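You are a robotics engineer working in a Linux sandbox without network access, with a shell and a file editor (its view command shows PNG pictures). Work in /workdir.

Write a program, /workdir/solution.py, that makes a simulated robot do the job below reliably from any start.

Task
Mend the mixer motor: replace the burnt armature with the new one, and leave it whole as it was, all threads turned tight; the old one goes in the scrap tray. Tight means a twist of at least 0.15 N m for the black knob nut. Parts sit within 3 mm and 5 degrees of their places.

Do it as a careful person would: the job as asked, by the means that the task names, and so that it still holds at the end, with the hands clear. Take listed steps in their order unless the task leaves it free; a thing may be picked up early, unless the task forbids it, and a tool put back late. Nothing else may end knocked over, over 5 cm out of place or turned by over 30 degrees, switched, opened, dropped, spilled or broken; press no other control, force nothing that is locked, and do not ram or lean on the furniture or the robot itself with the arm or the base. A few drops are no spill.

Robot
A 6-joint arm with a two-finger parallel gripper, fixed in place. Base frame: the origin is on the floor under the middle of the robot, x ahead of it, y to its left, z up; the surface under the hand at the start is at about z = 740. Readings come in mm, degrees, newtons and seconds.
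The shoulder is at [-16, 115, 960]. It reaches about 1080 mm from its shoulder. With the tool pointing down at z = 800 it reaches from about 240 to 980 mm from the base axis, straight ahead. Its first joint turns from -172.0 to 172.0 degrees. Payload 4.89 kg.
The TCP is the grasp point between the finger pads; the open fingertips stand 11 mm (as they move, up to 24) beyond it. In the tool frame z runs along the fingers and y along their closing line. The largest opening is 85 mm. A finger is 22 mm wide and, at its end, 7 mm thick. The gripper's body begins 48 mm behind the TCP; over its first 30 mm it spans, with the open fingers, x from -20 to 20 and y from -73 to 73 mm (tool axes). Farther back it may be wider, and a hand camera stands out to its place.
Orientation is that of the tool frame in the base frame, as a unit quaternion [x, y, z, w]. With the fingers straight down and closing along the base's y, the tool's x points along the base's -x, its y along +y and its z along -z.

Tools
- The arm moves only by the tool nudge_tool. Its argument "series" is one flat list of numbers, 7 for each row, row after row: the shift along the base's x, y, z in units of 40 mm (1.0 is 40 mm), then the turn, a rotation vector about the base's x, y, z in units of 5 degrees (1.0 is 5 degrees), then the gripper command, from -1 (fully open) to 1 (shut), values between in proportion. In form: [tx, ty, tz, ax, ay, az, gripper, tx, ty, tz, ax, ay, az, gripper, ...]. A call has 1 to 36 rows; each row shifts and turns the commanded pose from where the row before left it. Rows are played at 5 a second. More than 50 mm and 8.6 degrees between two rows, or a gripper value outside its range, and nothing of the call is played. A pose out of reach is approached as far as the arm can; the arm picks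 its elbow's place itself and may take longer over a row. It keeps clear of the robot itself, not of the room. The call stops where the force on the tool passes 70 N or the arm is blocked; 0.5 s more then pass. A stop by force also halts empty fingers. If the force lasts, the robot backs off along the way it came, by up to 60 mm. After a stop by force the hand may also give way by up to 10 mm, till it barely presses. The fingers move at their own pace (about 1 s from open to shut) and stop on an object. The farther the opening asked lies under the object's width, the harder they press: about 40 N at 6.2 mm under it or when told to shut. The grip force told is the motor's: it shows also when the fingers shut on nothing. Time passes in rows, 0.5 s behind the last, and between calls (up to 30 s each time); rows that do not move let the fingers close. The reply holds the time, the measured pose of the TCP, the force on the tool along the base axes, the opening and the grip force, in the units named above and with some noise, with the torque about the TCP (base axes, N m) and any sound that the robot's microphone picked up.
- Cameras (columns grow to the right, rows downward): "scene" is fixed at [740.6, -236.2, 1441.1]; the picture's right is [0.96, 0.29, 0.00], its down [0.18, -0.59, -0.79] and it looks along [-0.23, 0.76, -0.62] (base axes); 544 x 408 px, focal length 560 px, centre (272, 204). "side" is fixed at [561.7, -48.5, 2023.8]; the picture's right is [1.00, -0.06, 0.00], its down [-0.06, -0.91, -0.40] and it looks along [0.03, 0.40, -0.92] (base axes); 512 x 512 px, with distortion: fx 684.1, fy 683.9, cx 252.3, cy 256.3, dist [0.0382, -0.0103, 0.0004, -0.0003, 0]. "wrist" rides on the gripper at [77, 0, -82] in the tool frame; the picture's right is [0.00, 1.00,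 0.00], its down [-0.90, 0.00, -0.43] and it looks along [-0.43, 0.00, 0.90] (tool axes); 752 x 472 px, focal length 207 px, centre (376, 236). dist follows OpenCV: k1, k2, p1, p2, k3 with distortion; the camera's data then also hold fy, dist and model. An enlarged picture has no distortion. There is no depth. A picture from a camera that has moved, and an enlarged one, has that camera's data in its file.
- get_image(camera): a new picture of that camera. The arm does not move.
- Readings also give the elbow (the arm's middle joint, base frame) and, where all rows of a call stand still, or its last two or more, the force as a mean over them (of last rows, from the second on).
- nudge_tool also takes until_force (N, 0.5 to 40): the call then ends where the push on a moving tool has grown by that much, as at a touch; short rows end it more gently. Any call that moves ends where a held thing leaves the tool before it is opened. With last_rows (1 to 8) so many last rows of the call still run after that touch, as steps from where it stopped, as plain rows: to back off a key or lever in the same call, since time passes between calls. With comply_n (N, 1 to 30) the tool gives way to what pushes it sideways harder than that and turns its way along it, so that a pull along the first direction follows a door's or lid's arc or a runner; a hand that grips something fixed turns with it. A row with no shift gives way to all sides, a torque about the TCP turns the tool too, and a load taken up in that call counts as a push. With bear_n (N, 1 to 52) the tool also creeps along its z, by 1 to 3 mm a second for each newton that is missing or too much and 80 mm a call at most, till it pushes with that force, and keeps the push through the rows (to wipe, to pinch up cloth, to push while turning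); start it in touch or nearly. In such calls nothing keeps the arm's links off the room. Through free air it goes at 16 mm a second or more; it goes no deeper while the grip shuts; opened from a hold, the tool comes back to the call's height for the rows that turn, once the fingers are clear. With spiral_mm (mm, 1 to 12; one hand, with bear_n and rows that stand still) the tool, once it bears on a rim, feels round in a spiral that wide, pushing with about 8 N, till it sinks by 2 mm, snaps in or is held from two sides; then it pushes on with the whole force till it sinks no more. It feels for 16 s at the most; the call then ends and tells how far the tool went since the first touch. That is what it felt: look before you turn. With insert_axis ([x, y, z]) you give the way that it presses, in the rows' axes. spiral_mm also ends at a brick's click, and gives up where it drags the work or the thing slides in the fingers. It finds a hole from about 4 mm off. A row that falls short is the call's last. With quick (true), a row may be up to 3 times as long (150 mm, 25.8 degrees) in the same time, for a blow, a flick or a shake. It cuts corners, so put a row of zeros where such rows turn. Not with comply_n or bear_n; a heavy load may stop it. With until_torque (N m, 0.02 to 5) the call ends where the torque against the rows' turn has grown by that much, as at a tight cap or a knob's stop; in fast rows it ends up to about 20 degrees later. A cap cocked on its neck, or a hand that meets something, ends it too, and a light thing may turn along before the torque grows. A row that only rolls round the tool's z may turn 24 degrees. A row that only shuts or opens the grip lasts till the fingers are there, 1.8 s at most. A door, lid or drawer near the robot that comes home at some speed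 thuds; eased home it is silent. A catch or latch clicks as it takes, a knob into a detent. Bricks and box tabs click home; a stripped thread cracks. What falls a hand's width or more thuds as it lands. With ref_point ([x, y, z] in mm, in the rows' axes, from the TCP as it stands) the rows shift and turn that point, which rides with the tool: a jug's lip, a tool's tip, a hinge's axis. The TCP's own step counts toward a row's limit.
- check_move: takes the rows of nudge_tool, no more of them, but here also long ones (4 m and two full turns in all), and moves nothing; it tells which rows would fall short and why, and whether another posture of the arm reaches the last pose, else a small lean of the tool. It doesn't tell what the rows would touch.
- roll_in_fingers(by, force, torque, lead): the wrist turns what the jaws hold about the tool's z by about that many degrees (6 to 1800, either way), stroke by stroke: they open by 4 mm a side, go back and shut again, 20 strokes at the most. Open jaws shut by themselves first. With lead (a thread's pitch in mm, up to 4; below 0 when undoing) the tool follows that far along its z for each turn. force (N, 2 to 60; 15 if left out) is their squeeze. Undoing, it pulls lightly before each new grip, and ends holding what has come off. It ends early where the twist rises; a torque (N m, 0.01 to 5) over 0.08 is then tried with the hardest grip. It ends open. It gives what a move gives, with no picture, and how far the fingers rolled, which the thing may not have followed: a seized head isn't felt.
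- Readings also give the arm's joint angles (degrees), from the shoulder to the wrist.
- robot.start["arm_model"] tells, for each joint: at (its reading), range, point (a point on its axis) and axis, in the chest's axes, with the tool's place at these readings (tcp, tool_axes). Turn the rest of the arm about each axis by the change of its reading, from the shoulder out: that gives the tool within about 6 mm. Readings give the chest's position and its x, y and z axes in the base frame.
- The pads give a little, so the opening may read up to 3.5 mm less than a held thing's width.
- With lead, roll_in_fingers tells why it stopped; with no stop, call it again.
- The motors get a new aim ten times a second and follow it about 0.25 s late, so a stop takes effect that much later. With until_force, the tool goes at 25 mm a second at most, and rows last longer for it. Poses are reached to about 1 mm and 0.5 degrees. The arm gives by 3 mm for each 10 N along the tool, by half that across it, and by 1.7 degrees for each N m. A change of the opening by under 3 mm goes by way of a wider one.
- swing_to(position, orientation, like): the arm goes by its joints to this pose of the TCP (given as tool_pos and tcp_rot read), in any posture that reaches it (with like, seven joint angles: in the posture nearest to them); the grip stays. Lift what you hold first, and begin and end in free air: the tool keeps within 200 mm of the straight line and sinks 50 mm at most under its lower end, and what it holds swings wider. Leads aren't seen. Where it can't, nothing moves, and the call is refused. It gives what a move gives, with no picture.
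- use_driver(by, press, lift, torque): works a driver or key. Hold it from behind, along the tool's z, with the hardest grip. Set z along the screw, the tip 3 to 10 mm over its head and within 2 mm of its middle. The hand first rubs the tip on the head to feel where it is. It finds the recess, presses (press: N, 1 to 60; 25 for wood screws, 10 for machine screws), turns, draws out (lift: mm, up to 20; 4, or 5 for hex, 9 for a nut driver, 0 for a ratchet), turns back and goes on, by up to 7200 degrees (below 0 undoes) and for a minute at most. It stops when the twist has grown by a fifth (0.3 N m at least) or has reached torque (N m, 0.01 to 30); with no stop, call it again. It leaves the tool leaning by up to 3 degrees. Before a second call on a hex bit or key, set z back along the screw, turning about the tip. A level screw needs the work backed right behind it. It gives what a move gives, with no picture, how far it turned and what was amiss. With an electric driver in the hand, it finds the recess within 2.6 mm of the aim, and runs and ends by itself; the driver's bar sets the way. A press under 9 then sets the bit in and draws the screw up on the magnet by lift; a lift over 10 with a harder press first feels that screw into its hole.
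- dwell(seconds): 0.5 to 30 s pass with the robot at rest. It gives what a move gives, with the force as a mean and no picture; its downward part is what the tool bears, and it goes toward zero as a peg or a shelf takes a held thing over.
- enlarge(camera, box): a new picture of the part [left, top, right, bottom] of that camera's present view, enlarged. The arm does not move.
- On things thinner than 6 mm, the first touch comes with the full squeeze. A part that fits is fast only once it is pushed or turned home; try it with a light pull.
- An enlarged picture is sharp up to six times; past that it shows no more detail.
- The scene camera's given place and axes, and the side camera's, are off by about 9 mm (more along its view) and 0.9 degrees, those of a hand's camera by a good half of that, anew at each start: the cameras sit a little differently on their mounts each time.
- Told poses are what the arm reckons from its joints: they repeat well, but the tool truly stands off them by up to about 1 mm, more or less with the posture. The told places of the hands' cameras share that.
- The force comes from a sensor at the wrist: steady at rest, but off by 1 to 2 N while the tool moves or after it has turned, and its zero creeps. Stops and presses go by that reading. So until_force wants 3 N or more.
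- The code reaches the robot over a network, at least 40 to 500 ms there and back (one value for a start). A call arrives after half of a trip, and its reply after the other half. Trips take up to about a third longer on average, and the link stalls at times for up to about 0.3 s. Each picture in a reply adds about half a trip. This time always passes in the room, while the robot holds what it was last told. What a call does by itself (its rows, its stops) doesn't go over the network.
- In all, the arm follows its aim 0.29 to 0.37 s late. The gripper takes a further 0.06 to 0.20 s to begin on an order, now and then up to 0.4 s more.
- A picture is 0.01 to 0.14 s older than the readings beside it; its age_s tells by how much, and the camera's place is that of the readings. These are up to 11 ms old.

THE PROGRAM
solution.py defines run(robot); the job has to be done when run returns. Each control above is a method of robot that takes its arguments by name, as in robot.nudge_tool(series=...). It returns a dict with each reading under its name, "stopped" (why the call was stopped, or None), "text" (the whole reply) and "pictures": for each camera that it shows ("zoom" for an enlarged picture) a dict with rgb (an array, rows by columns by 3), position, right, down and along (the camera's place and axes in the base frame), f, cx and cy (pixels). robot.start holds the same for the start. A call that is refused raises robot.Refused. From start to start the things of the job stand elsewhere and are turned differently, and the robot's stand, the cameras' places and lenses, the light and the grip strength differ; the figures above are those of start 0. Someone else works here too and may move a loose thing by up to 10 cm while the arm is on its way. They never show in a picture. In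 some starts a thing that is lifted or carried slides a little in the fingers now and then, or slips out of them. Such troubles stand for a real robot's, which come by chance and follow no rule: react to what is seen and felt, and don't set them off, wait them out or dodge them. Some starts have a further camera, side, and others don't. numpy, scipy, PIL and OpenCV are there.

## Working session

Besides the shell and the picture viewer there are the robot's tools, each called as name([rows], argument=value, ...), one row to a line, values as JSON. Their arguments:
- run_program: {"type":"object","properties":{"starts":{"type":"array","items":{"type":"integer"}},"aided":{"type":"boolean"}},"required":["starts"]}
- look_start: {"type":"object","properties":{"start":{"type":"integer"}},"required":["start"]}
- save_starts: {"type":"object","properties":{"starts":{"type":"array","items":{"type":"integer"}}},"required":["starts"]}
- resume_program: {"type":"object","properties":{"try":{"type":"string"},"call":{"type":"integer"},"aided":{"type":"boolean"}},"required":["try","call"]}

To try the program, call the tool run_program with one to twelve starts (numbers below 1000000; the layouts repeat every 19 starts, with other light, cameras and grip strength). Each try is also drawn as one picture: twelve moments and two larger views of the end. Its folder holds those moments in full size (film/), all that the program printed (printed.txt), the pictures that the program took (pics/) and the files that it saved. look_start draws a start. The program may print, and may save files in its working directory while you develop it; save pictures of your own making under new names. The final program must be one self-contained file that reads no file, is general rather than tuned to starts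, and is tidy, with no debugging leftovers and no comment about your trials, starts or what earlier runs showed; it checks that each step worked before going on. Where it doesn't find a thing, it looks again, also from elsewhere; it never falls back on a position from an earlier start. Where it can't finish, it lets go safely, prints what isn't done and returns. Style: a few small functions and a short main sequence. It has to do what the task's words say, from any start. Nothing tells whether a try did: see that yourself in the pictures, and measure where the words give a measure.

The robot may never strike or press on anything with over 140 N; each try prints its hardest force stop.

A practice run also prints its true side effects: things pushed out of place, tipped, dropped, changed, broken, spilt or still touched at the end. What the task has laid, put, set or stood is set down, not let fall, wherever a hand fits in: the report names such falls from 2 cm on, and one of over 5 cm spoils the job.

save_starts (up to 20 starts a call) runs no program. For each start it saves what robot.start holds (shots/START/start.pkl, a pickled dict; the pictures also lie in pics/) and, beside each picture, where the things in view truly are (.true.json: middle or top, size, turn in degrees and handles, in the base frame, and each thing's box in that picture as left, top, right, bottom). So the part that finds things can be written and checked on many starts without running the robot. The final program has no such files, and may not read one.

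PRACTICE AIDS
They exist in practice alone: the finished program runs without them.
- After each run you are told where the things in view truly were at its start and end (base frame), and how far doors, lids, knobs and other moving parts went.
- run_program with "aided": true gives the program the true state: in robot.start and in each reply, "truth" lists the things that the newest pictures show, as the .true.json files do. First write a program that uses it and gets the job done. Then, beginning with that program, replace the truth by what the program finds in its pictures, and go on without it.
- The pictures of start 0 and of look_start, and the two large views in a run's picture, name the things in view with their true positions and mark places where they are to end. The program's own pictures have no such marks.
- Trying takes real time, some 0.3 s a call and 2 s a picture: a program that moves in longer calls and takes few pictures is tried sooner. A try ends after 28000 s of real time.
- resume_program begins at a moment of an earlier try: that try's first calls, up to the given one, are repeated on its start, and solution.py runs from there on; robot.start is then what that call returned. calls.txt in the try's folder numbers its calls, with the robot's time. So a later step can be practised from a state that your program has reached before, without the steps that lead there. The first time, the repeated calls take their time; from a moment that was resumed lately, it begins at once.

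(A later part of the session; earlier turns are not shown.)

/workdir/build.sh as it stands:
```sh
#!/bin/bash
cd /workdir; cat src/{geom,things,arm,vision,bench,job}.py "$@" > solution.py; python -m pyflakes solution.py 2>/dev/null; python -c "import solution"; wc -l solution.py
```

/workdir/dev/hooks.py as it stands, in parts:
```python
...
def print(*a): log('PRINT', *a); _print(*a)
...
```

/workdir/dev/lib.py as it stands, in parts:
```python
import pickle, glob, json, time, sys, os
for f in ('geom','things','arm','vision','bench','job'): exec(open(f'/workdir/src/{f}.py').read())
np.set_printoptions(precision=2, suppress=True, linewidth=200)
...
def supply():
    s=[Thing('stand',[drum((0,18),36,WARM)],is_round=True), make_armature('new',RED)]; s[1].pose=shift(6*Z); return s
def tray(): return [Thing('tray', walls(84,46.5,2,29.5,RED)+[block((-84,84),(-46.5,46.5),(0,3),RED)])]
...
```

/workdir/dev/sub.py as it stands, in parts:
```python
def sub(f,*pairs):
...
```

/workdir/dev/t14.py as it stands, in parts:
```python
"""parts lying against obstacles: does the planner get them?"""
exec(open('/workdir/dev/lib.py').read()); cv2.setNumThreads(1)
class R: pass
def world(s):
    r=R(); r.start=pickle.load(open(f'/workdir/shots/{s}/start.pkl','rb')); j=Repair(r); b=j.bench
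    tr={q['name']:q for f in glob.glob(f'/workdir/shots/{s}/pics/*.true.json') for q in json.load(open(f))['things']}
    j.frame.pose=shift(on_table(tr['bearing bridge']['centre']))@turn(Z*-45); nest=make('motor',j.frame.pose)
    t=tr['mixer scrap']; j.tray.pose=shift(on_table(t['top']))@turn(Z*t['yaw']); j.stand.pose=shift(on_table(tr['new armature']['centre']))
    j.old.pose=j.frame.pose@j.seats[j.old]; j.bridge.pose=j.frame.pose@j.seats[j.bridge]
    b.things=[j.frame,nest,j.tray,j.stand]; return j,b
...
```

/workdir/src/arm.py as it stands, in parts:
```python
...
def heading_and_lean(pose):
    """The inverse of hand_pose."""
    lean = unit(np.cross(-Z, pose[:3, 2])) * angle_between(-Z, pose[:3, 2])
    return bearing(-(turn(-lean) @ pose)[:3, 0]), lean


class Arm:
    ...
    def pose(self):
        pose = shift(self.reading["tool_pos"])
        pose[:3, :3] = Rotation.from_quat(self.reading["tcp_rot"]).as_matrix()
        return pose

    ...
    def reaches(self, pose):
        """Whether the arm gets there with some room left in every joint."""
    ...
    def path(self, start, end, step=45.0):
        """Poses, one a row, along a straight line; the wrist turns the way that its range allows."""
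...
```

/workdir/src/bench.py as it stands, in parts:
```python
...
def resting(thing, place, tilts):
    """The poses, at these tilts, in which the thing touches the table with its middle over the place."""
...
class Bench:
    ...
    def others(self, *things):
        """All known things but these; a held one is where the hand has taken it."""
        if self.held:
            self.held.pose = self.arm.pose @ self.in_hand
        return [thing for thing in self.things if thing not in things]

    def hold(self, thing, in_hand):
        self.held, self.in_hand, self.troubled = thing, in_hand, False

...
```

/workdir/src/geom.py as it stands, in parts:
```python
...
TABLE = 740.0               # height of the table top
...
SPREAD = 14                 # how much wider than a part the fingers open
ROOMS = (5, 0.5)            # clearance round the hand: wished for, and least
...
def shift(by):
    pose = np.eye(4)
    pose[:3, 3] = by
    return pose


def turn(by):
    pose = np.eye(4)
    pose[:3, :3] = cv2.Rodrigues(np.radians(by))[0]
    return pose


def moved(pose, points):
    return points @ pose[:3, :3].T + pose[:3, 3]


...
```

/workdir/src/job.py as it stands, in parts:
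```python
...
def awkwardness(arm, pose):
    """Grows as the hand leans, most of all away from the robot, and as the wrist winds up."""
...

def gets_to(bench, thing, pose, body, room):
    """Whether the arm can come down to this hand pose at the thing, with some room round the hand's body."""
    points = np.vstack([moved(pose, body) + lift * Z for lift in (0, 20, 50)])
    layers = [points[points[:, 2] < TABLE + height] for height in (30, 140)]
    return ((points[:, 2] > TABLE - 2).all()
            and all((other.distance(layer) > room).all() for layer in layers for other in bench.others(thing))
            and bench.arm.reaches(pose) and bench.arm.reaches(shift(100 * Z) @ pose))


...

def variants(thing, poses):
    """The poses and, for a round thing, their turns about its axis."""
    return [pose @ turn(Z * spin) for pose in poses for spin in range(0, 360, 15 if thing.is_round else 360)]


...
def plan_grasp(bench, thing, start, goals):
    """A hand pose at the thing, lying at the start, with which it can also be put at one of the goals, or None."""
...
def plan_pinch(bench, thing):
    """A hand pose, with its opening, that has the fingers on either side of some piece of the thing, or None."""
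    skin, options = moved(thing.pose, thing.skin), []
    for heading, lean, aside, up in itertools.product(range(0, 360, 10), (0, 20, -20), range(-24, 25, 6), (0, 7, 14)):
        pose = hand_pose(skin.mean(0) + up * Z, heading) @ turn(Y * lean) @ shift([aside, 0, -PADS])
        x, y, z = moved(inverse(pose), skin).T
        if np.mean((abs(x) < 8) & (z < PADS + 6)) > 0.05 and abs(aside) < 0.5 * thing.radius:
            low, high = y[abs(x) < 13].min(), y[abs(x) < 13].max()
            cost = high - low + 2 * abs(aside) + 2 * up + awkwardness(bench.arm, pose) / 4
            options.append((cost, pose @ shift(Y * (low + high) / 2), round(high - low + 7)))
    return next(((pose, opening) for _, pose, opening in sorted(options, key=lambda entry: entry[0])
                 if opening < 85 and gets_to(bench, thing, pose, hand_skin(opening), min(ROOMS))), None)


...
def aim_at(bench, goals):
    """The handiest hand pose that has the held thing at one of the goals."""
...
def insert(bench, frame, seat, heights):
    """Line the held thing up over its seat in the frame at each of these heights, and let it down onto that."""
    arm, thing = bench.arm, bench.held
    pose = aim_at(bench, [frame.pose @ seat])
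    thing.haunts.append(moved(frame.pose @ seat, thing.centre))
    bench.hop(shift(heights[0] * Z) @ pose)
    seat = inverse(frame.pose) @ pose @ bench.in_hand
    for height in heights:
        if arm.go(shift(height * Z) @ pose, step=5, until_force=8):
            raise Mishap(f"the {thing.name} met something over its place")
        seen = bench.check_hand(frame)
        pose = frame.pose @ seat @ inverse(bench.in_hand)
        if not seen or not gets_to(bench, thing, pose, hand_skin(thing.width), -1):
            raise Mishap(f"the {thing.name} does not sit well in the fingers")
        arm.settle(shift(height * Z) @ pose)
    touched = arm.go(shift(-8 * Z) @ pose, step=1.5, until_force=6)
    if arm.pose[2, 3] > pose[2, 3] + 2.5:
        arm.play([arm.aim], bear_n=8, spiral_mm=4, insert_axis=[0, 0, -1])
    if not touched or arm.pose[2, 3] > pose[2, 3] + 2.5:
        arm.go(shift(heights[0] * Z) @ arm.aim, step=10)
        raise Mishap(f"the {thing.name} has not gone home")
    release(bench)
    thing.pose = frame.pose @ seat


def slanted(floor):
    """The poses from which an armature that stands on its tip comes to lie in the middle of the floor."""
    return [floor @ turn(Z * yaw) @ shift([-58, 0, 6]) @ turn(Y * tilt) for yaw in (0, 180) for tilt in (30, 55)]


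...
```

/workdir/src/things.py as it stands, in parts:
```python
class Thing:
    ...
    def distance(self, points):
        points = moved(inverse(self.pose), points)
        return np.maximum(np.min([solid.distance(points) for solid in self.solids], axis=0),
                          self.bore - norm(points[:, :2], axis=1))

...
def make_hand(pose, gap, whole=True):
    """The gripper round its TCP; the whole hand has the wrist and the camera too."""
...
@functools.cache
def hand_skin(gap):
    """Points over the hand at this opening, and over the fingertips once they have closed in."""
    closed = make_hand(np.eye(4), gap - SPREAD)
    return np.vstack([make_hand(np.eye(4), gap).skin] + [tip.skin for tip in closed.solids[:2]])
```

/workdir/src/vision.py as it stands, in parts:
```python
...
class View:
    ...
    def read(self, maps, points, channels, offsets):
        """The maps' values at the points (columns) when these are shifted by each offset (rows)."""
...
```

run_program(starts=[26,27,28,29,30,31,32,33,34,35,36,37])

```text
start 26: the program ran to its end; ended at 978 s after 263 calls; force stops 0; side effects: none; picture: runs/019_start26/film.png
truly, at the start (base frame, mm): new armature middle [823.0, 427.0, 803.0], turned -44.0 degrees; bearing bridge middle [574.0, 419.0, 837.0], turned -45.0 degrees; black knob nut middle [546.0, 447.0, 858.0], turned -45.0 degrees; black knob nut middle [602.0, 391.0, 858.0], turned -45.0 degrees; burnt armature middle [574.0, 419.0, 807.0], turned -45.0 degrees; mixer scrap top [651.0, 551.0, 744.0], turned 80.0 degrees; mixer motor frame middle [574.0, 419.0, 802.0], turned -45.0 degrees; lock nut middle [334.0, 638.0, 747.0], turned -45.0 degrees; thumb nut middle [292.0, 679.0, 752.0],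 turned -45.0 degrees
truly, at the end (base frame, mm): new armature middle [574.0, 419.0, 807.0], turned -80.0 degrees; bearing bridge middle [542.0, 218.0, 753.0], turned 39.0 degrees; black knob nut middle [432.0, 407.0, 750.0], turned -27.0 degrees; black knob nut middle [473.0, 337.0, 750.0], turned 172.0 degrees; burnt armature middle [643.0, 547.0, 763.0], turned -102.0 degrees; mixer scrap top [651.0, 551.0, 744.0], turned 80.0 degrees; mixer motor frame middle [574.0, 419.0, 802.0], turned -45.0 degrees; scrap tray middle [651.0, 551.0, 755.0], turned 80.0 degrees; armature stand middle [823.0, 427.0, 749.0], turned -44.0 degrees; canopy middle [418.0, 709.0, 774.0], turned -45.0 degrees; lock nut middle [334.0, 638.0, 747.0], turned -45.0 degrees
Trouble in 'mount the bearing bridge': the bearing bridge does not sit well in the fingers
Trouble in 'mount the bearing bridge': the bearing bridge does not sit well in the fingers
Trouble in 'mount the bearing bridge': the bearing bridge does not sit well in the fingers
Trouble in 'mount the bearing bridge': the bearing bridge does not sit well in the fingers
Trouble in 'mount the bearing bridge': the bearing bridge does not sit well in the fingers
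Trouble in 'mount the bearing bridge': the bearing bridge does not sit well in the fingers
Trouble in 'mount the bearing bridge': the bearing bridge does not sit well in the fingers
Trouble in 'mount the bearing bridge': the bearing bridge does not sit well in the fingers
Trouble in 'mount the bearing bridge': the bearing bridge does not sit well in the fingers
Trouble in 'mount the bearing bridge': the bearing bridge does not sit well in the fingers
Not done: mount the bearing bridge
Not done: mount the knob nut
Not done: mount the knob nut

start 27: the program ran to its end; ended at 1088 s after 275 calls; force stops 0; side effects: none; picture: runs/019_start27/film.png
truly, at the start (base frame, mm): new armature middle [784.0, 617.0, 803.0], turned -46.0 degrees; bearing bridge middle [503.0, 560.0, 837.0], turned -45.0 degrees; black knob nut middle [475.0, 588.0, 858.0], turned -45.0 degrees; black knob nut middle [532.0, 532.0, 858.0], turned -45.0 degrees; burnt armature middle [503.0, 560.0, 807.0], turned -45.0 degrees; mixer scrap top [446.0, 729.0, 744.0], turned 116.0 degrees; mixer motor frame middle [503.0, 560.0, 802.0], turned -45.0 degrees
truly, at the end (base frame, mm): new armature middle [504.0, 560.0, 807.0], turned -106.0 degrees; bearing bridge middle [293.0, 466.0, 753.0], turned 51.0 degrees; black knob nut middle [372.0, 528.0, 750.0], turned -97.0 degrees; black knob nut middle [422.0, 458.0, 750.0], turned -172.0 degrees; burnt armature middle [447.0, 714.0, 763.0], turned -62.0 degrees; mixer scrap top [446.0, 729.0, 744.0], turned 116.0 degrees; mixer motor frame middle [503.0, 560.0, 802.0], turned -45.0 degrees; scrap tray middle [446.0, 729.0, 755.0], turned 116.0 degrees; armature stand middle [784.0, 617.0, 749.0], turned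 -46.0 degrees; canopy middle [348.0, 850.0, 774.0], turned -45.0 degrees; lock nut middle [263.0, 779.0, 747.0], turned -45.0 degrees
Trouble in 'mount the bearing bridge': the bearing bridge does not sit well in the fingers
Trouble in 'mount the bearing bridge': the bearing bridge does not sit well in the fingers
Trouble in 'mount the bearing bridge': the bearing bridge does not sit well in the fingers
Trouble in 'mount the bearing bridge': the bearing bridge does not sit well in the fingers
Trouble in 'mount the bearing bridge': the bearing bridge does not sit well in the fingers
Trouble in 'mount the bearing bridge': the bearing bridge does not sit well in the fingers
Trouble in 'mount the bearing bridge': the bearing bridge does not sit well in the fingers
Trouble in 'mount the bearing bridge': the bearing bridge does not sit well in the fingers
Trouble in 'mount the bearing bridge': the bearing bridge does not sit well in the fingers
Trouble in 'mount the bearing bridge': the bearing bridge does not sit well in the fingers
Not done: mount the bearing bridge
Not done: mount the knob nut
Not done: mount the knob nut

start 28: the program ran to its end; ended at 1225 s after 225 calls; force stops 0; side effects: none; picture: runs/019_start28/film.png
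truly, at the start (base frame, mm): new armature middle [711.0, 444.0, 803.0], turned -37.0 degrees; bearing bridge middle [574.0, 489.0, 837.0], turned -45.0 degrees; black knob nut middle [546.0, 518.0, 858.0], turned -45.0 degrees; black knob nut middle [602.0, 461.0, 858.0], turned -45.0 degrees; burnt armature middle [574.0, 489.0, 807.0], turned -45.0 degrees; mixer scrap top [594.0, 630.0, 744.0], turned -124.0 degrees
truly, at the end (base frame, mm): new armature middle [574.0, 489.0, 807.0], turned -81.0 degrees; bearing bridge middle [574.0, 490.0, 837.0], turned -45.0 degrees; black knob nut middle [545.0, 518.0, 858.0], turned 153.0 degrees; black knob nut middle [602.0, 461.0, 858.0], turned 157.0 degrees; burnt armature middle [593.0, 638.0, 763.0], turned -125.0 degrees; mixer scrap top [594.0, 630.0, 744.0], turned -124.0 degrees; mixer motor frame middle [573.0, 489.0, 802.0], turned -45.0 degrees; armature stand middle [711.0, 444.0, 749.0], turned -37.0 degrees; scrap tray middle [594.0, 630.0, 755.0], turned -124.0 degrees; canopy middle [419.0, 779.0, 774.0], turned -45.0 degrees; lock nut middle [334.0, 709.0, 747.0], turned -45.0 degrees; leaflet middle [770.0, 782.0, 873.0], turned -35.0 degrees

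start 29: the program ran to its end; ended at 998 s after 257 calls; force stops 0; side effects: none; picture: runs/019_start29/film.png
truly, at the start (base frame, mm): new armature middle [772.0, 428.0, 803.0], turned -58.0 degrees; bearing bridge middle [539.0, 454.0, 837.0], turned -45.0 degrees; black knob nut middle [511.0, 482.0, 858.0], turned -45.0 degrees; black knob nut middle [567.0, 426.0, 858.0], turned -45.0 degrees; burnt armature middle [539.0, 454.0, 807.0], turned -45.0 degrees; mixer scrap top [632.0, 601.0, 744.0], turned 28.0 degrees; mixer motor frame middle [539.0, 454.0, 802.0], turned -45.0 degrees; armature stand middle [772.0, 428.0, 749.0], turned -58.0 degrees
truly, at the end (base frame, mm): new armature middle [539.0, 454.0, 807.0], turned -96.0 degrees; bearing bridge middle [495.0, 235.0, 753.0], turned 43.0 degrees; black knob nut middle [394.0, 433.0, 750.0], turned -171.0 degrees; black knob nut middle [445.0, 363.0, 750.0], turned 161.0 degrees; burnt armature middle [641.0, 596.0, 763.0], turned 26.0 degrees; mixer scrap top [632.0, 601.0, 744.0], turned 28.0 degrees; mixer motor frame middle [539.0, 454.0, 802.0], turned -45.0 degrees; scrap tray middle [632.0, 601.0, 755.0], turned 28.0 degrees; armature stand middle [771.0, 428.0, 749.0], turned -58.0 degrees; canopy middle [383.0, 744.0, 774.0], turned -45.0 degrees; lock nut middle [298.0, 673.0, 747.0], turned -45.0 degrees
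Trouble in 'mount the bearing bridge': the bearing bridge does not sit well in the fingers
Trouble in 'mount the bearing bridge': the bearing bridge does not sit well in the fingers
Trouble in 'mount the bearing bridge': the bearing bridge does not sit well in the fingers
Trouble in 'mount the bearing bridge': the bearing bridge does not sit well in the fingers
Trouble in 'mount the bearing bridge': the bearing bridge does not sit well in the fingers
Trouble in 'mount the bearing bridge': the bearing bridge does not sit well in the fingers
Trouble in 'mount the bearing bridge': the bearing bridge does not sit well in the fingers
Trouble in 'mount the bearing bridge': the bearing bridge does not sit well in the fingers
Trouble in 'mount the bearing bridge': the bearing bridge does not sit well in the fingers
Trouble in 'mount the bearing bridge': the bearing bridge does not sit well in the fingers
Not done: mount the bearing bridge
Not done: mount the knob nut
Not done: mount the knob nut

start 30: the program ran to its end; ended at 982 s after 256 calls; force stops 0; side effects: none; picture: runs/019_start30/film.png
truly, at the start (base frame, mm): new armature middle [787.0, 470.0, 803.0], turned -31.0 degrees; bearing bridge middle [539.0, 454.0, 837.0], turned -45.0 degrees; black knob nut middle [511.0, 482.0, 858.0], turned -45.0 degrees; black knob nut middle [567.0, 426.0, 858.0], turned -45.0 degrees; burnt armature middle [539.0, 454.0, 807.0], turned -45.0 degrees; mixer scrap top [612.0, 600.0, 744.0], turned -87.0 degrees
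truly, at the end (base frame, mm): new armature middle [539.0, 453.0, 807.0], turned -66.0 degrees; bearing bridge middle [513.0, 245.0, 753.0], turned 43.0 degrees; black knob nut middle [394.0, 434.0, 750.0], turned -28.0 degrees; black knob nut middle [444.0, 363.0, 750.0], turned 178.0 degrees; burnt armature middle [603.0, 594.0, 763.0], turned -89.0 degrees; mixer scrap top [612.0, 600.0, 744.0], turned -87.0 degrees; mixer motor frame middle [539.0, 453.0, 802.0], turned -45.0 degrees; scrap tray middle [612.0, 600.0, 755.0], turned -87.0 degrees; armature stand middle [787.0, 470.0, 749.0], turned -31.0 degrees; canopy middle [383.0, 744.0, 774.0], turned -45.0 degrees; lock nut middle [298.0, 673.0, 747.0], turned -45.0 degrees
Trouble in 'mount the bearing bridge': the bearing bridge does not sit well in the fingers
Trouble in 'mount the bearing bridge': the bearing bridge does not sit well in the fingers
Trouble in 'mount the bearing bridge': the bearing bridge does not sit well in the fingers
Trouble in 'mount the bearing bridge': the bearing bridge does not sit well in the fingers
Trouble in 'mount the bearing bridge': the bearing bridge does not sit well in the fingers
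Trouble in 'mount the bearing bridge': the bearing bridge does not sit well in the fingers
Trouble in 'mount the bearing bridge': the bearing bridge does not sit well in the fingers
Trouble in 'mount the bearing bridge': the bearing bridge does not sit well in the fingers
Trouble in 'mount the bearing bridge': the bearing bridge does not sit well in the fingers
Trouble in 'mount the bearing bridge': the bearing bridge does not sit well in the fingers
Not done: mount the bearing bridge
Not done: mount the knob nut
Not done: mount the knob nut

start 31: the program ran to its end; ended at 1472 s after 322 calls; force stops 0; side effects: none; picture: runs/019_start31/film.png
truly, at the start (base frame, mm): new armature middle [730.0, 695.0, 803.0], turned -62.0 degrees; bearing bridge middle [539.0, 595.0, 837.0], turned -45.0 degrees; black knob nut middle [511.0, 624.0, 858.0], turned -45.0 degrees; black knob nut middle [567.0, 567.0, 858.0], turned -45.0 degrees; burnt armature middle [539.0, 595.0, 807.0], turned -45.0 degrees; mixer scrap top [479.0, 763.0, 744.0], turned -68.0 degrees
truly, at the end (base frame, mm): new armature middle [539.0, 595.0, 807.0], turned -130.0 degrees; bearing bridge middle [539.0, 596.0, 837.0], turned -45.0 degrees; black knob nut middle [510.0, 623.0, 858.0], turned 129.0 degrees; black knob nut middle [567.0, 567.0, 858.0], turned -117.0 degrees; burnt armature middle [475.0, 766.0, 763.0], turned -68.0 degrees; mixer scrap top [479.0, 763.0, 744.0], turned -68.0 degrees; mixer motor frame middle [539.0, 595.0, 802.0], turned -45.0 degrees; scrap tray middle [479.0, 763.0, 755.0], turned -68.0 degrees; armature stand middle [730.0, 695.0, 749.0], turned -62.0 degrees; canopy middle [383.0, 885.0, 774.0], turned -45.0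 degrees; lock nut middle [298.0, 815.0, 747.0], turned -45.0 degrees
Trouble in 'mount the bearing bridge': the bearing bridge does not sit well in the fingers
Trouble in 'mount the bearing bridge': the bearing bridge does not sit well in the fingers
Trouble in 'mount the bearing bridge': stopped in row 11: the held thing left the tool; the commanded pose is now the measured one
Trouble in 'mount the bearing bridge': the bearing bridge is no longer where it was

start 32: the program ran to its end; ended at 1433 s after 304 calls; force stops 0; side effects: none; picture: runs/019_start32/film.png
truly, at the start (base frame, mm): new armature middle [782.0, 490.0, 803.0], turned -24.0 degrees; bearing bridge middle [680.0, 454.0, 837.0], turned -45.0 degrees; black knob nut middle [652.0, 482.0, 858.0], turned -45.0 degrees; black knob nut middle [709.0, 426.0, 858.0], turned -45.0 degrees; burnt armature middle [680.0, 454.0, 807.0], turned -45.0 degrees; mixer scrap top [728.0, 628.0, 744.0], turned -40.0 degrees; mixer motor frame middle [680.0, 454.0, 802.0], turned -45.0 degrees
truly, at the end (base frame, mm): new armature middle [680.0, 454.0, 807.0], turned -59.0 degrees; bearing bridge middle [680.0, 454.0, 837.0], turned -45.0 degrees; black knob nut middle [651.0, 482.0, 858.0], turned -114.0 degrees; black knob nut middle [708.0, 426.0, 858.0], turned -107.0 degrees; burnt armature middle [728.0, 617.0, 763.0], turned -41.0 degrees; mixer scrap top [728.0, 628.0, 744.0], turned -40.0 degrees; mixer motor frame middle [680.0, 454.0, 802.0], turned -45.0 degrees; armature stand middle [782.0, 490.0, 749.0], turned -24.0 degrees; scrap tray middle [728.0, 628.0, 755.0], turned -40.0 degrees; canopy middle [525.0, 744.0, 774.0], turned -45.0 degrees;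 lock nut middle [440.0, 673.0, 747.0], turned -45.0 degrees
Trouble in 'park the bearing bridge': stopped in row 1: the held thing left the tool; the commanded pose is now the measured one
Trouble in 'mount the bearing bridge': the bearing bridge does not sit well in the fingers
Trouble in 'mount the bearing bridge': the bearing bridge does not sit well in the fingers
Trouble in 'mount the bearing bridge': the bearing bridge does not sit well in the fingers
Trouble in 'mount the bearing bridge': the bearing bridge does not sit well in the fingers
Trouble in 'mount the bearing bridge': stopped in row 1: the held thing left the tool; the commanded pose is now the measured one

start 33: the program ran to its end; ended at 1179 s after 328 calls; force stops 0; side effects: none; picture: runs/019_start33/film.png
truly, at the start (base frame, mm): new armature middle [749.0, 356.0, 803.0], turned -53.0 degrees; bearing bridge middle [574.0, 348.0, 837.0], turned -45.0 degrees; black knob nut middle [546.0, 376.0, 858.0], turned -45.0 degrees; black knob nut middle [602.0, 320.0, 858.0], turned -45.0 degrees; burnt armature middle [574.0, 348.0, 807.0], turned -45.0 degrees; mixer scrap top [560.0, 551.0, 744.0], turned -39.0 degrees; mixer motor frame middle [574.0, 348.0, 802.0], turned -45.0 degrees; scrap tray middle [560.0, 551.0, 755.0], turned -39.0 degrees; armature stand middle [749.0, 356.0, 749.0], turned -53.0 degrees; canopy middle [418.0, 638.0, 774.0], turned -45.0 degrees; lock nut middle [334.0, 567.0, 747.0], turned -45.0 degrees; thumb nut middle [293.0, 608.0, 752.0], turned -45.0 degrees
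truly, at the end (base frame, mm): new armature middle [574.0, 348.0, 807.0], turned -87.0 degrees; bearing bridge middle [516.0, 145.0, 753.0], turned 34.0 degrees; black knob nut middle [427.0, 355.0, 750.0], turned 174.0 degrees; black knob nut middle [463.0, 276.0, 750.0], turned -13.0 degrees; burnt armature middle [559.0, 542.0, 763.0], turned -39.0 degrees; mixer scrap top [560.0, 551.0, 744.0], turned -39.0 degrees; mixer motor frame middle [574.0, 348.0, 802.0], turned -45.0 degrees; armature stand middle [749.0, 356.0, 749.0], turned -53.0 degrees; scrap tray middle [560.0, 551.0, 755.0], turned -39.0 degrees; canopy middle [418.0, 638.0, 774.0], turned -45.0 degrees; lock nut middle [334.0, 567.0, 747.0], turned -45.0 degrees
Trouble in 'scrap the burnt armature': stopped in row 10: the held thing left the tool; the commanded pose is now the measured one
Trouble in 'mount the bearing bridge': stopped in row 14: the held thing left the tool; the commanded pose is now the measured one
Trouble in 'mount the bearing bridge': the bearing bridge does not sit well in the fingers
Trouble in 'mount the bearing bridge': the bearing bridge does not sit well in the fingers
Trouble in 'mount the bearing bridge': the bearing bridge does not sit well in the fingers
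Trouble in 'mount the bearing bridge': the bearing bridge does not sit well in the fingers
Trouble in 'mount the bearing bridge': the bearing bridge does not sit well in the fingers
Trouble in 'mount the bearing bridge': the bearing bridge does not sit well in the fingers
Trouble in 'mount the bearing bridge': the bearing bridge does not sit well in the fingers
Trouble in 'mount the bearing bridge': the bearing bridge does not sit well in the fingers
Trouble in 'mount the bearing bridge': the bearing bridge does not sit well in the fingers
Not done: mount the bearing bridge
Not done: mount the knob nut
Not done: mount the knob nut

start 34: the program ran to its end; ended at 1067 s after 256 calls; force stops 0; side effects: none; picture: runs/019_start34/film.png
truly, at the start (base frame, mm): new armature middle [652.0, 345.0, 803.0], turned -43.0 degrees; bearing bridge middle [503.0, 348.0, 837.0], turned -45.0 degrees; black knob nut middle [475.0, 376.0, 858.0], turned -45.0 degrees; black knob nut middle [532.0, 320.0, 858.0], turned -45.0 degrees; burnt armature middle [503.0, 348.0, 807.0], turned -45.0 degrees; mixer scrap top [568.0, 507.0, 744.0], turned -46.0 degrees; thumb nut middle [222.0, 608.0, 752.0], turned -45.0 degrees; lock nut middle [263.0, 567.0, 747.0], turned -45.0 degrees; thumb nut middle [182.0, 648.0, 752.0], turned -45.0 degrees; thumb nut middle [143.0, 687.0, 752.0], turned -45.0 degrees; canopy middle [348.0, 638.0, 774.0], turned -45.0 degrees
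truly, at the end (base frame, mm): new armature middle [504.0, 347.0, 807.0], turned -73.0 degrees; bearing bridge middle [432.0, 136.0, 753.0], turned 38.0 degrees; black knob nut middle [361.0, 337.0, 750.0], turned -176.0 degrees; black knob nut middle [399.0, 267.0, 750.0], turned -7.0 degrees; burnt armature middle [566.0, 499.0, 763.0], turned -48.0 degrees; mixer scrap top [568.0, 507.0, 744.0], turned -46.0 degrees; mixer motor frame middle [503.0, 347.0, 802.0], turned -45.0 degrees; armature stand middle [652.0, 345.0, 749.0], turned -43.0 degrees; scrap tray middle [568.0, 507.0, 755.0], turned -46.0 degrees; canopy middle [348.0, 638.0, 774.0], turned -45.0 degrees; lock nut middle [263.0, 567.0, 747.0], turned -45.0 degrees
Trouble in 'mount the bearing bridge': the bearing bridge does not sit well in the fingers
Trouble in 'mount the bearing bridge': the bearing bridge does not sit well in the fingers
Trouble in 'mount the bearing bridge': the bearing bridge does not sit well in the fingers
Trouble in 'mount the bearing bridge': the bearing bridge does not sit well in the fingers
Trouble in 'mount the bearing bridge': the bearing bridge does not sit well in the fingers
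Trouble in 'mount the bearing bridge': the bearing bridge does not sit well in the fingers
Trouble in 'mount the bearing bridge': the bearing bridge does not sit well in the fingers
Trouble in 'mount the bearing bridge': the bearing bridge does not sit well in the fingers
Trouble in 'mount the bearing bridge': the bearing bridge does not sit well in the fingers
Trouble in 'mount the bearing bridge': the bearing bridge does not sit well in the fingers
Not done: mount the bearing bridge
Not done: mount the knob nut
Not done: mount the knob nut

start 35: the program ran to its end; ended at 1147 s after 268 calls; force stops 0; side effects: none; picture: runs/019_start35/film.png
truly, at the start (base frame, mm): new armature middle [804.0, 409.0, 803.0], turned -60.0 degrees; bearing bridge middle [645.0, 489.0, 837.0], turned -45.0 degrees; black knob nut middle [617.0, 518.0, 858.0], turned -45.0 degrees; black knob nut middle [673.0, 461.0, 858.0], turned -45.0 degrees; burnt armature middle [645.0, 489.0, 807.0], turned -45.0 degrees; mixer scrap top [634.0, 719.0, 744.0], turned -41.0 degrees; thumb nut middle [363.0, 750.0, 752.0], turned -45.0 degrees
truly, at the end (base frame, mm): new armature middle [645.0, 489.0, 807.0], turned -94.0 degrees; bearing bridge middle [596.0, 278.0, 753.0], turned 40.0 degrees; black knob nut middle [495.0, 476.0, 750.0], turned -27.0 degrees; black knob nut middle [544.0, 406.0, 750.0], turned 172.0 degrees; burnt armature middle [626.0, 716.0, 763.0], turned -41.0 degrees; mixer scrap top [634.0, 719.0, 744.0], turned -41.0 degrees; mixer motor frame middle [645.0, 489.0, 802.0], turned -45.0 degrees; armature stand middle [804.0, 409.0, 749.0], turned -60.0 degrees; scrap tray middle [634.0, 719.0, 755.0], turned -41.0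 degrees; canopy middle [489.0, 779.0, 774.0], turned -45.0 degrees; lock nut middle [404.0, 709.0, 747.0], turned -45.0 degrees
Trouble in 'mount the bearing bridge': the bearing bridge is no longer where it was
Trouble in 'mount the bearing bridge': the bearing bridge does not sit well in the fingers
Trouble in 'mount the bearing bridge': the bearing bridge does not sit well in the fingers
Trouble in 'mount the bearing bridge': the bearing bridge does not sit well in the fingers
Trouble in 'mount the bearing bridge': the bearing bridge does not sit well in the fingers
Trouble in 'mount the bearing bridge': the bearing bridge does not sit well in the fingers
Trouble in 'mount the bearing bridge': the bearing bridge does not sit well in the fingers
Trouble in 'mount the bearing bridge': the bearing bridge does not sit well in the fingers
Trouble in 'mount the bearing bridge': the bearing bridge does not sit well in the fingers
Trouble in 'mount the bearing bridge': the bearing bridge does not sit well in the fingers
Not done: mount the bearing bridge
Not done: mount the knob nut
Not done: mount the knob nut

start 36: the program ran to its end; ended at 980 s after 266 calls; force stops 0; side effects: none; picture: runs/019_start36/film.png
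truly, at the start (base frame, mm): new armature middle [709.0, 614.0, 803.0], turned -81.0 degrees; bearing bridge middle [539.0, 525.0, 837.0], turned -45.0 degrees; black knob nut middle [511.0, 553.0, 858.0], turned -45.0 degrees; black knob nut middle [567.0, 496.0, 858.0], turned -45.0 degrees; burnt armature middle [539.0, 525.0, 807.0], turned -45.0 degrees; mixer scrap top [466.0, 689.0, 744.0], turned 141.0 degrees; mixer motor frame middle [539.0, 525.0, 802.0], turned -45.0 degrees
truly, at the end (base frame, mm): new armature middle [539.0, 524.0, 807.0], turned -131.0 degrees; bearing bridge middle [322.0, 450.0, 753.0], turned 48.0 degrees; black knob nut middle [401.0, 498.0, 750.0], turned -176.0 degrees; black knob nut middle [451.0, 429.0, 750.0], turned 173.0 degrees; burnt armature middle [456.0, 687.0, 763.0], turned -36.0 degrees; mixer scrap top [466.0, 689.0, 744.0], turned 141.0 degrees; mixer motor frame middle [539.0, 524.0, 802.0], turned -45.0 degrees; scrap tray middle [466.0, 689.0, 755.0], turned 141.0 degrees; armature stand middle [709.0, 614.0, 749.0], turned -81.0 degrees; canopy middle [383.0, 815.0, 774.0], turned -45.0 degrees; lock nut middle [298.0, 744.0, 747.0], turned -45.0 degrees
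Trouble in 'mount the bearing bridge': the bearing bridge does not sit well in the fingers
Trouble in 'mount the bearing bridge': the bearing bridge does not sit well in the fingers
Trouble in 'mount the bearing bridge': the bearing bridge does not sit well in the fingers
Trouble in 'mount the bearing bridge': the bearing bridge does not sit well in the fingers
Trouble in 'mount the bearing bridge': the bearing bridge does not sit well in the fingers
Trouble in 'mount the bearing bridge': the bearing bridge does not sit well in the fingers
Trouble in 'mount the bearing bridge': the bearing bridge does not sit well in the fingers
Trouble in 'mount the bearing bridge': the bearing bridge does not sit well in the fingers
Trouble in 'mount the bearing bridge': the bearing bridge does not sit well in the fingers
Trouble in 'mount the bearing bridge': the bearing bridge does not sit well in the fingers
Not done: mount the bearing bridge
Not done: mount the knob nut
Not done: mount the knob nut

start 37: the program ran to its end; ended at 1014 s after 260 calls; force stops 0; side effects: none; picture: runs/019_start37/film.png
truly, at the start (base frame, mm): new armature middle [774.0, 406.0, 803.0], turned -82.0 degrees; bearing bridge middle [539.0, 383.0, 837.0], turned -45.0 degrees; black knob nut middle [511.0, 412.0, 858.0], turned -45.0 degrees; black knob nut middle [567.0, 355.0, 858.0], turned -45.0 degrees; burnt armature middle [539.0, 383.0, 807.0], turned -45.0 degrees; mixer scrap top [554.0, 576.0, 744.0], turned -27.0 degrees; mixer motor frame middle [539.0, 383.0, 802.0], turned -45.0 degrees
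truly, at the end (base frame, mm): new armature middle [539.0, 383.0, 807.0], turned -116.0 degrees; bearing bridge middle [508.0, 182.0, 753.0], turned 38.0 degrees; black knob nut middle [398.0, 371.0, 750.0], turned -179.0 degrees; black knob nut middle [436.0, 301.0, 750.0], turned -7.0 degrees; burnt armature middle [546.0, 569.0, 763.0], turned -26.0 degrees; mixer scrap top [554.0, 576.0, 744.0], turned -27.0 degrees; mixer motor frame middle [539.0, 383.0, 802.0], turned -45.0 degrees; scrap tray middle [554.0, 576.0, 755.0], turned -27.0 degrees; armature stand middle [774.0, 406.0, 749.0], turned -82.0 degrees; canopy middle [383.0, 673.0, 774.0], turned -45.0 degrees; lock nut middle [298.0, 602.0, 747.0], turned -45.0 degrees
Trouble in 'mount the bearing bridge': the bearing bridge does not sit well in the fingers
Trouble in 'mount the bearing bridge': the bearing bridge does not sit well in the fingers
Trouble in 'mount the bearing bridge': the bearing bridge does not sit well in the fingers
Trouble in 'mount the bearing bridge': the bearing bridge does not sit well in the fingers
Trouble in 'mount the bearing bridge': the bearing bridge is no longer where it was
Trouble in 'mount the bearing bridge': the bearing bridge does not sit well in the fingers
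Trouble in 'mount the bearing bridge': the bearing bridge does not sit well in the fingers
Trouble in 'mount the bearing bridge': the bearing bridge does not sit well in the fingers
Trouble in 'mount the bearing bridge': the bearing bridge does not sit well in the fingers
Trouble in 'mount the bearing bridge': the bearing bridge does not sit well in the fingers
Not done: mount the bearing bridge
Not done: mount the knob nut
Not done: mount the knob nut
```

```bash
cd /workdir && export OMP_NUM_THREADS=1 OPENBLAS_NUM_THREADS=1; cat > dev/t17.py <<'EOF'
"""nominal planning sequence on all layouts: t17.py SRCDIR"""
import sys
exec(open('/workdir/dev/lib.py').read().replace('/workdir/src/','/workdir/%s/'%sys.argv[1]).replace('is_round','round' if '018' in sys.argv[1] else 'is_round')); cv2.setNumThreads(1)
src=open('/workdir/dev/t14.py').read(); exec(src[src.index('class R'):src.index('def one')])
import inspect
def one(s):
    j,b=world(s); rng=np.random.default_rng(s); o=[]
    for t in j.nuts: t.pose=j.frame.pose@j.seats[t]
    j.new.pose=j.stand.pose@shift(6*Z); b.things+=[j.old,j.new,j.bridge,*j.nuts]
    def go(t,goals,ins=False):
        g=plan_grasp(b,t,t.pose,goals); b.hold(t,shift(rng.uniform(-1,1,3)*[2,.7,3])@inverse(g)@t.pose); p=aim_at(b,goals); ok=''
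        if ins: ok='+' if gets_to(b,t,p,hand_skin(t.width) if 'body' in inspect.signature(gets_to).parameters else t.width+SPREAD,-1) else 'BAD'
        t.pose=p@b.in_hand; b.held=None; o.append('%d/%d>%d/%d%s'%(heading_and_lean(g)[0],norm(heading_and_lean(g)[1])+.5,heading_and_lean(p)[0],norm(heading_and_lean(p)[1])+.5,ok))
    for t,xy in ((j.nuts[0],(0,-130)),(j.nuts[1],(-90,-110)),(j.bridge,(110,-170))): go(t,resting(t,moved(j.frame.pose,np.array([*xy,0.])),[0*X]))
    go(j.old,slanted(j.tray.pose)); j.old.pose=j.tray.pose@shift([-57,0,23])@turn(90*Y)
    for t in (j.new,j.bridge,*j.nuts): go(t,[j.frame.pose@shift(5*Z*(t in j.nuts))@j.seats[t]],True)
    return '%2d '%s+' '.join(o)
from multiprocessing import Pool
with Pool(2) as p: print('\n'.join(p.map(one,range(0,19,int(sys.argv[2])))))
EOF
python dev/t17.py src 4; python dev/t17.py src_018 4
```

```text
 0 14/0>14/0 30/0>29/0 -45/0>0/0 -14/0>-59/30 14/0>-15/0+ 0/0>-45/0+ 14/0>0/0+ 29/0>15/0+
 4 30/0>29/0 30/0>44/0 -45/0>11/0 -14/0>-15/30 14/0>-15/0+ 11/0>-45/0+ 29/0>15/0+ 44/0>0/0+
 8 30/0>29/0 45/0>44/0 -45/0>23/0 -14/0>116/30 29/20>-29/20+ 23/0>-45/0+ 29/0>15/0+ 44/0>0/0+
12 30/0>29/0 30/0>44/0 -45/0>23/0 -14/0>111/30 29/20>-29/20+ 23/0>-45/0+ 29/0>15/0+ 44/0>15/0+
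16 30/0>29/0 30/0>29/0 -45/0>11/0 -15/10>-12/22 14/0>-15/0+ 11/0>-45/0BAD 29/0>15/0+ 29/0>15/0+
 0 0/0>14/0 0/0>29/0 -45/0>11/0 -14/0>121/30 14/0>-15/0+ 11/0>-45/0+ 14/0>0/0+ 29/0>14/0+
 4 0/0>29/0 0/0>45/0 -45/0>11/0 -14/0>-15/30 14/0>-15/0+ 11/0>-45/0+ 29/0>14/0+ 45/0>0/0+
 8 0/0>45/0 0/0>45/0 -45/0>34/0 -14/0>116/30 29/20>-29/20+ 34/0>-45/0+ 45/0>14/0+ 45/0>0/0+
12 0/0>45/0 0/0>45/0 -45/0>34/0 -14/0>111/30 29/20>-29/20+ 34/0>-45/0+ 45/0>14/0+ 45/0>14/0+
16 0/0>29/0 0/0>29/0 -45/0>11/0 -15/10>-12/22 14/0>-15/0+ 11/0>-45/0+ 29/0>14/0+ 29/0>14/0+
```

```bash
cd /workdir && export OMP_NUM_THREADS=1 OPENBLAS_NUM_THREADS=1; python - <<'EOF'
import sys; sys.path.insert(0,'/workdir/dev')
from sub import sub
sub('/workdir/src/things.py',
(('def hand_skin(gap):',None),'''def hand_skin(gap):
    return make_hand(np.eye(4), gap).skin
'''))
sub('/workdir/src/job.py',
(('def gets_to(','def variants('),'''def gets_to(bench, thing, pose, opening, room):
    """Whether the arm can come down to this hand pose at the thing, with some room round the open hand and with
    nothing else for the fingers to close on."""
    points = np.vstack([moved(pose, hand_skin(opening)) + rise * Z for rise in (0, 20, 50)])
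    margins = [(points[points[:, 2] < TABLE + height], room) for height in (30, 140)]
    margins.append((moved(pose, hand_skin(opening - 11)), 0))
    return ((points[:, 2] > TABLE - 2).all()
            and all((other.distance(body) > least).all() for body, least in margins for other in bench.others(thing))
            and bench.arm.reaches(pose) and bench.arm.reaches(shift(100 * Z) @ pose))


def handiest(bench, thing, poses, room):
    """The least awkward of these hand poses at the thing that the arm gets to, or None."""
    costs = np.array([awkwardness(bench.arm, pose) for pose in poses])
    ranked = [poses[i] for i in costs.argsort() if costs[i] < np.inf]
    return next((pose for pose in ranked if gets_to(bench, thing, pose, thing.width + SPREAD, room)), None)


'''),
('gets_to(bench, thing, pose, hand_skin(opening), min(ROOMS))','gets_to(bench, thing, pose, opening, min(ROOMS))'),
('gets_to(bench, thing, pose, hand_skin(thing.width), -1)','gets_to(bench, thing, pose, thing.width + SPREAD, -1)'))
EOF
python dev/t17.py src 1
cat > /tmp/t.py <<'EOF'
exec(open('/workdir/dev/lib.py').read())
src=open('/workdir/dev/t14.py').read(); exec(src[src.index('class R'):src.index('def one')])
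j,b=world(0)
for t in (j.old,j.bridge,*j.nuts):
    t.pose=j.frame.pose@shift(5*Z*(t in j.nuts))@j.seats[t]; b.things.append(t)
    g=plan_grasp(b,t,t.pose,[t.pose]); print(t.name, heading_and_lean(g))
    for ax,n,rng in ((X,'x',np.arange(-20,21,2)),(Y,'y',np.arange(-5,5.1,.5)),(Z,'z',np.arange(-20,21,2))):
        print('  ',n,''.join('+' if gets_to(b,t,g@shift(ax*d),t.width+SPREAD,-1) else '.' for d in rng), ''.join('+' if gets_to(b,t,g@shift(ax*d),t.width+SPREAD,.5) else '.' for d in rng))
EOF
python /tmp/t.py
```

```text
 0 0/0>14/0 0/0>29/0 -45/0>0/0 -14/0>-59/30 14/0>-15/0+ 0/0>-45/0+ 14/0>0/0+ 29/0>14/0+
 1 0/0>45/0 0/0>45/0 -45/0>23/0 -14/0>43/30 29/0>-15/0+ 23/0>-45/0+ 45/0>14/0+ 45/0>14/0+
 2 0/0>29/0 0/0>45/0 -45/0>11/0 -14/0>56/30 14/0>-15/0+ 11/0>-45/0+ 29/0>0/0+ 45/0>14/0+
 3 0/0>14/0 0/0>29/0 -45/0>11/0 -14/0>-47/30 14/0>-15/0+ 11/0>-45/0+ 14/0>0/0+ 29/0>0/0+
 4 0/0>29/0 0/0>45/0 -45/0>11/0 -14/0>-15/30 14/0>-15/0+ 11/0>-45/0+ 29/0>14/0+ 45/0>0/0+
 5 0/0>45/0 0/0>45/0 -45/0>23/0 -14/0>7/30 29/0>-15/0+ 23/0>-45/0+ 45/0>14/0+ 45/0>14/0+
 6 0/0>14/0 0/0>29/0 -45/0>11/0 -14/0>33/30 14/0>-15/0+ 11/0>-45/0+ 14/0>15/0+ 29/0>29/0+
 7 0/0>29/0 0/0>45/0 -45/0>11/0 -14/0>79/30 14/0>-15/0+ 11/0>-45/0+ 29/0>0/0+ 45/0>14/0+
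 8 0/0>29/0 0/0>45/0 -45/0>23/0 -14/0>116/30 29/20>-29/20+ 23/0>-45/0+ 29/0>14/0+ 45/0>0/0+
 9 0/0>29/0 0/0>45/0 -45/0>11/0 -14/0>-124/30 14/0>-15/0+ 11/0>-45/0+ 29/0>0/0+ 45/0>14/0+
10 0/0>29/0 0/0>45/0 -45/0>23/0 -14/0>27/30 14/0>-15/0+ 23/0>-45/0+ 29/0>0/0+ 45/0>14/0+
11 0/0>29/0 0/0>29/0 -45/0>11/0 -14/0>93/30 14/0>-15/0+ 11/0>-45/0+ 29/0>29/0+ 29/0>14/0+
12 0/0>29/0 0/0>45/0 -45/0>23/0 -14/0>111/30 29/20>-29/20+ 23/0>-45/0+ 29/0>14/0+ 45/0>14/0+
13 0/0>29/0 0/0>29/0 -45/0>11/0 -14/0>-40/55 29/0>-15/0+ 11/0>-45/0+ 29/0>0/0+ 29/0>0/0+
14 0/0>14/0 0/0>29/0 -45/0>0/0 -14/0>-39/30 14/0>-15/0+ 0/0>-45/0+ 14/0>15/0+ 29/0>0/0+
15 0/0>14/0 0/0>29/0 -45/0>11/0 -14/0>-46/30 14/0>-15/0+ 11/0>-45/0+ 14/0>15/0+ 29/0>14/0+
16 0/0>29/0 0/0>29/0 -45/0>11/0 -15/10>-12/22 14/0>-15/0+ 11/0>-45/0+ 29/0>14/0+ 29/0>14/0+
17 0/0>29/0 0/0>45/0 -45/0>23/0 -14/0>-39/30 29/10>-15/10+ 23/0>-45/0+ 29/0>0/0+ 45/0>0/0+
18 0/0>29/0 0/0>45/0 -45/0>11/0 -14/0>-27/30 14/0>-15/0+ 11/0>-45/0+ 29/0>0/0+ 45/0>14/0+
burnt armature (np.float64(-14.999999999999998), array([-0., -0.,  0.]))
   x ....+++++++++++++.... .....+++++++++++.....
   y +++++++++++++++++++++ +++++++++++++++++++++
   z ++++++++++++++++++... ++++++++++++++++++...
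bearing bridge (np.float64(-45.0), array([-0., -0.,  0.]))
   x +++++++++++++++++++++ +++++++++++++++++++++
   y ....+++++++++++++.... ....+++++++++++++....
   z ++++++++++++++++++++. ++++++++++++++++++++.
knob nut (np.float64(14.999999999999998), array([ 0., -0.,  0.]))
   x +++++++++++++++++++++ +++++++++++++++++++++
   y +++++++++++++++++++++ +++++++++++++++++++++
   z ++++++++++++++++..... ++++++++++++++++.....
knob nut (np.float64(14.999999999999998), array([ 0., -0.,  0.]))
   x +++++++++++++++++++++ +++++++++++++++++++++
   y +++++++++++++++++++++ +++++++++++++++++++++
   z ++++++++++++++++..... ++++++++++++++++.....
```

```bash
cd /workdir && ./build.sh && awk 'length>120{print FILENAME": "FNR}' solution.py; cp solution.py dev/solution_v2.py
```

```text
1213 solution.py
```

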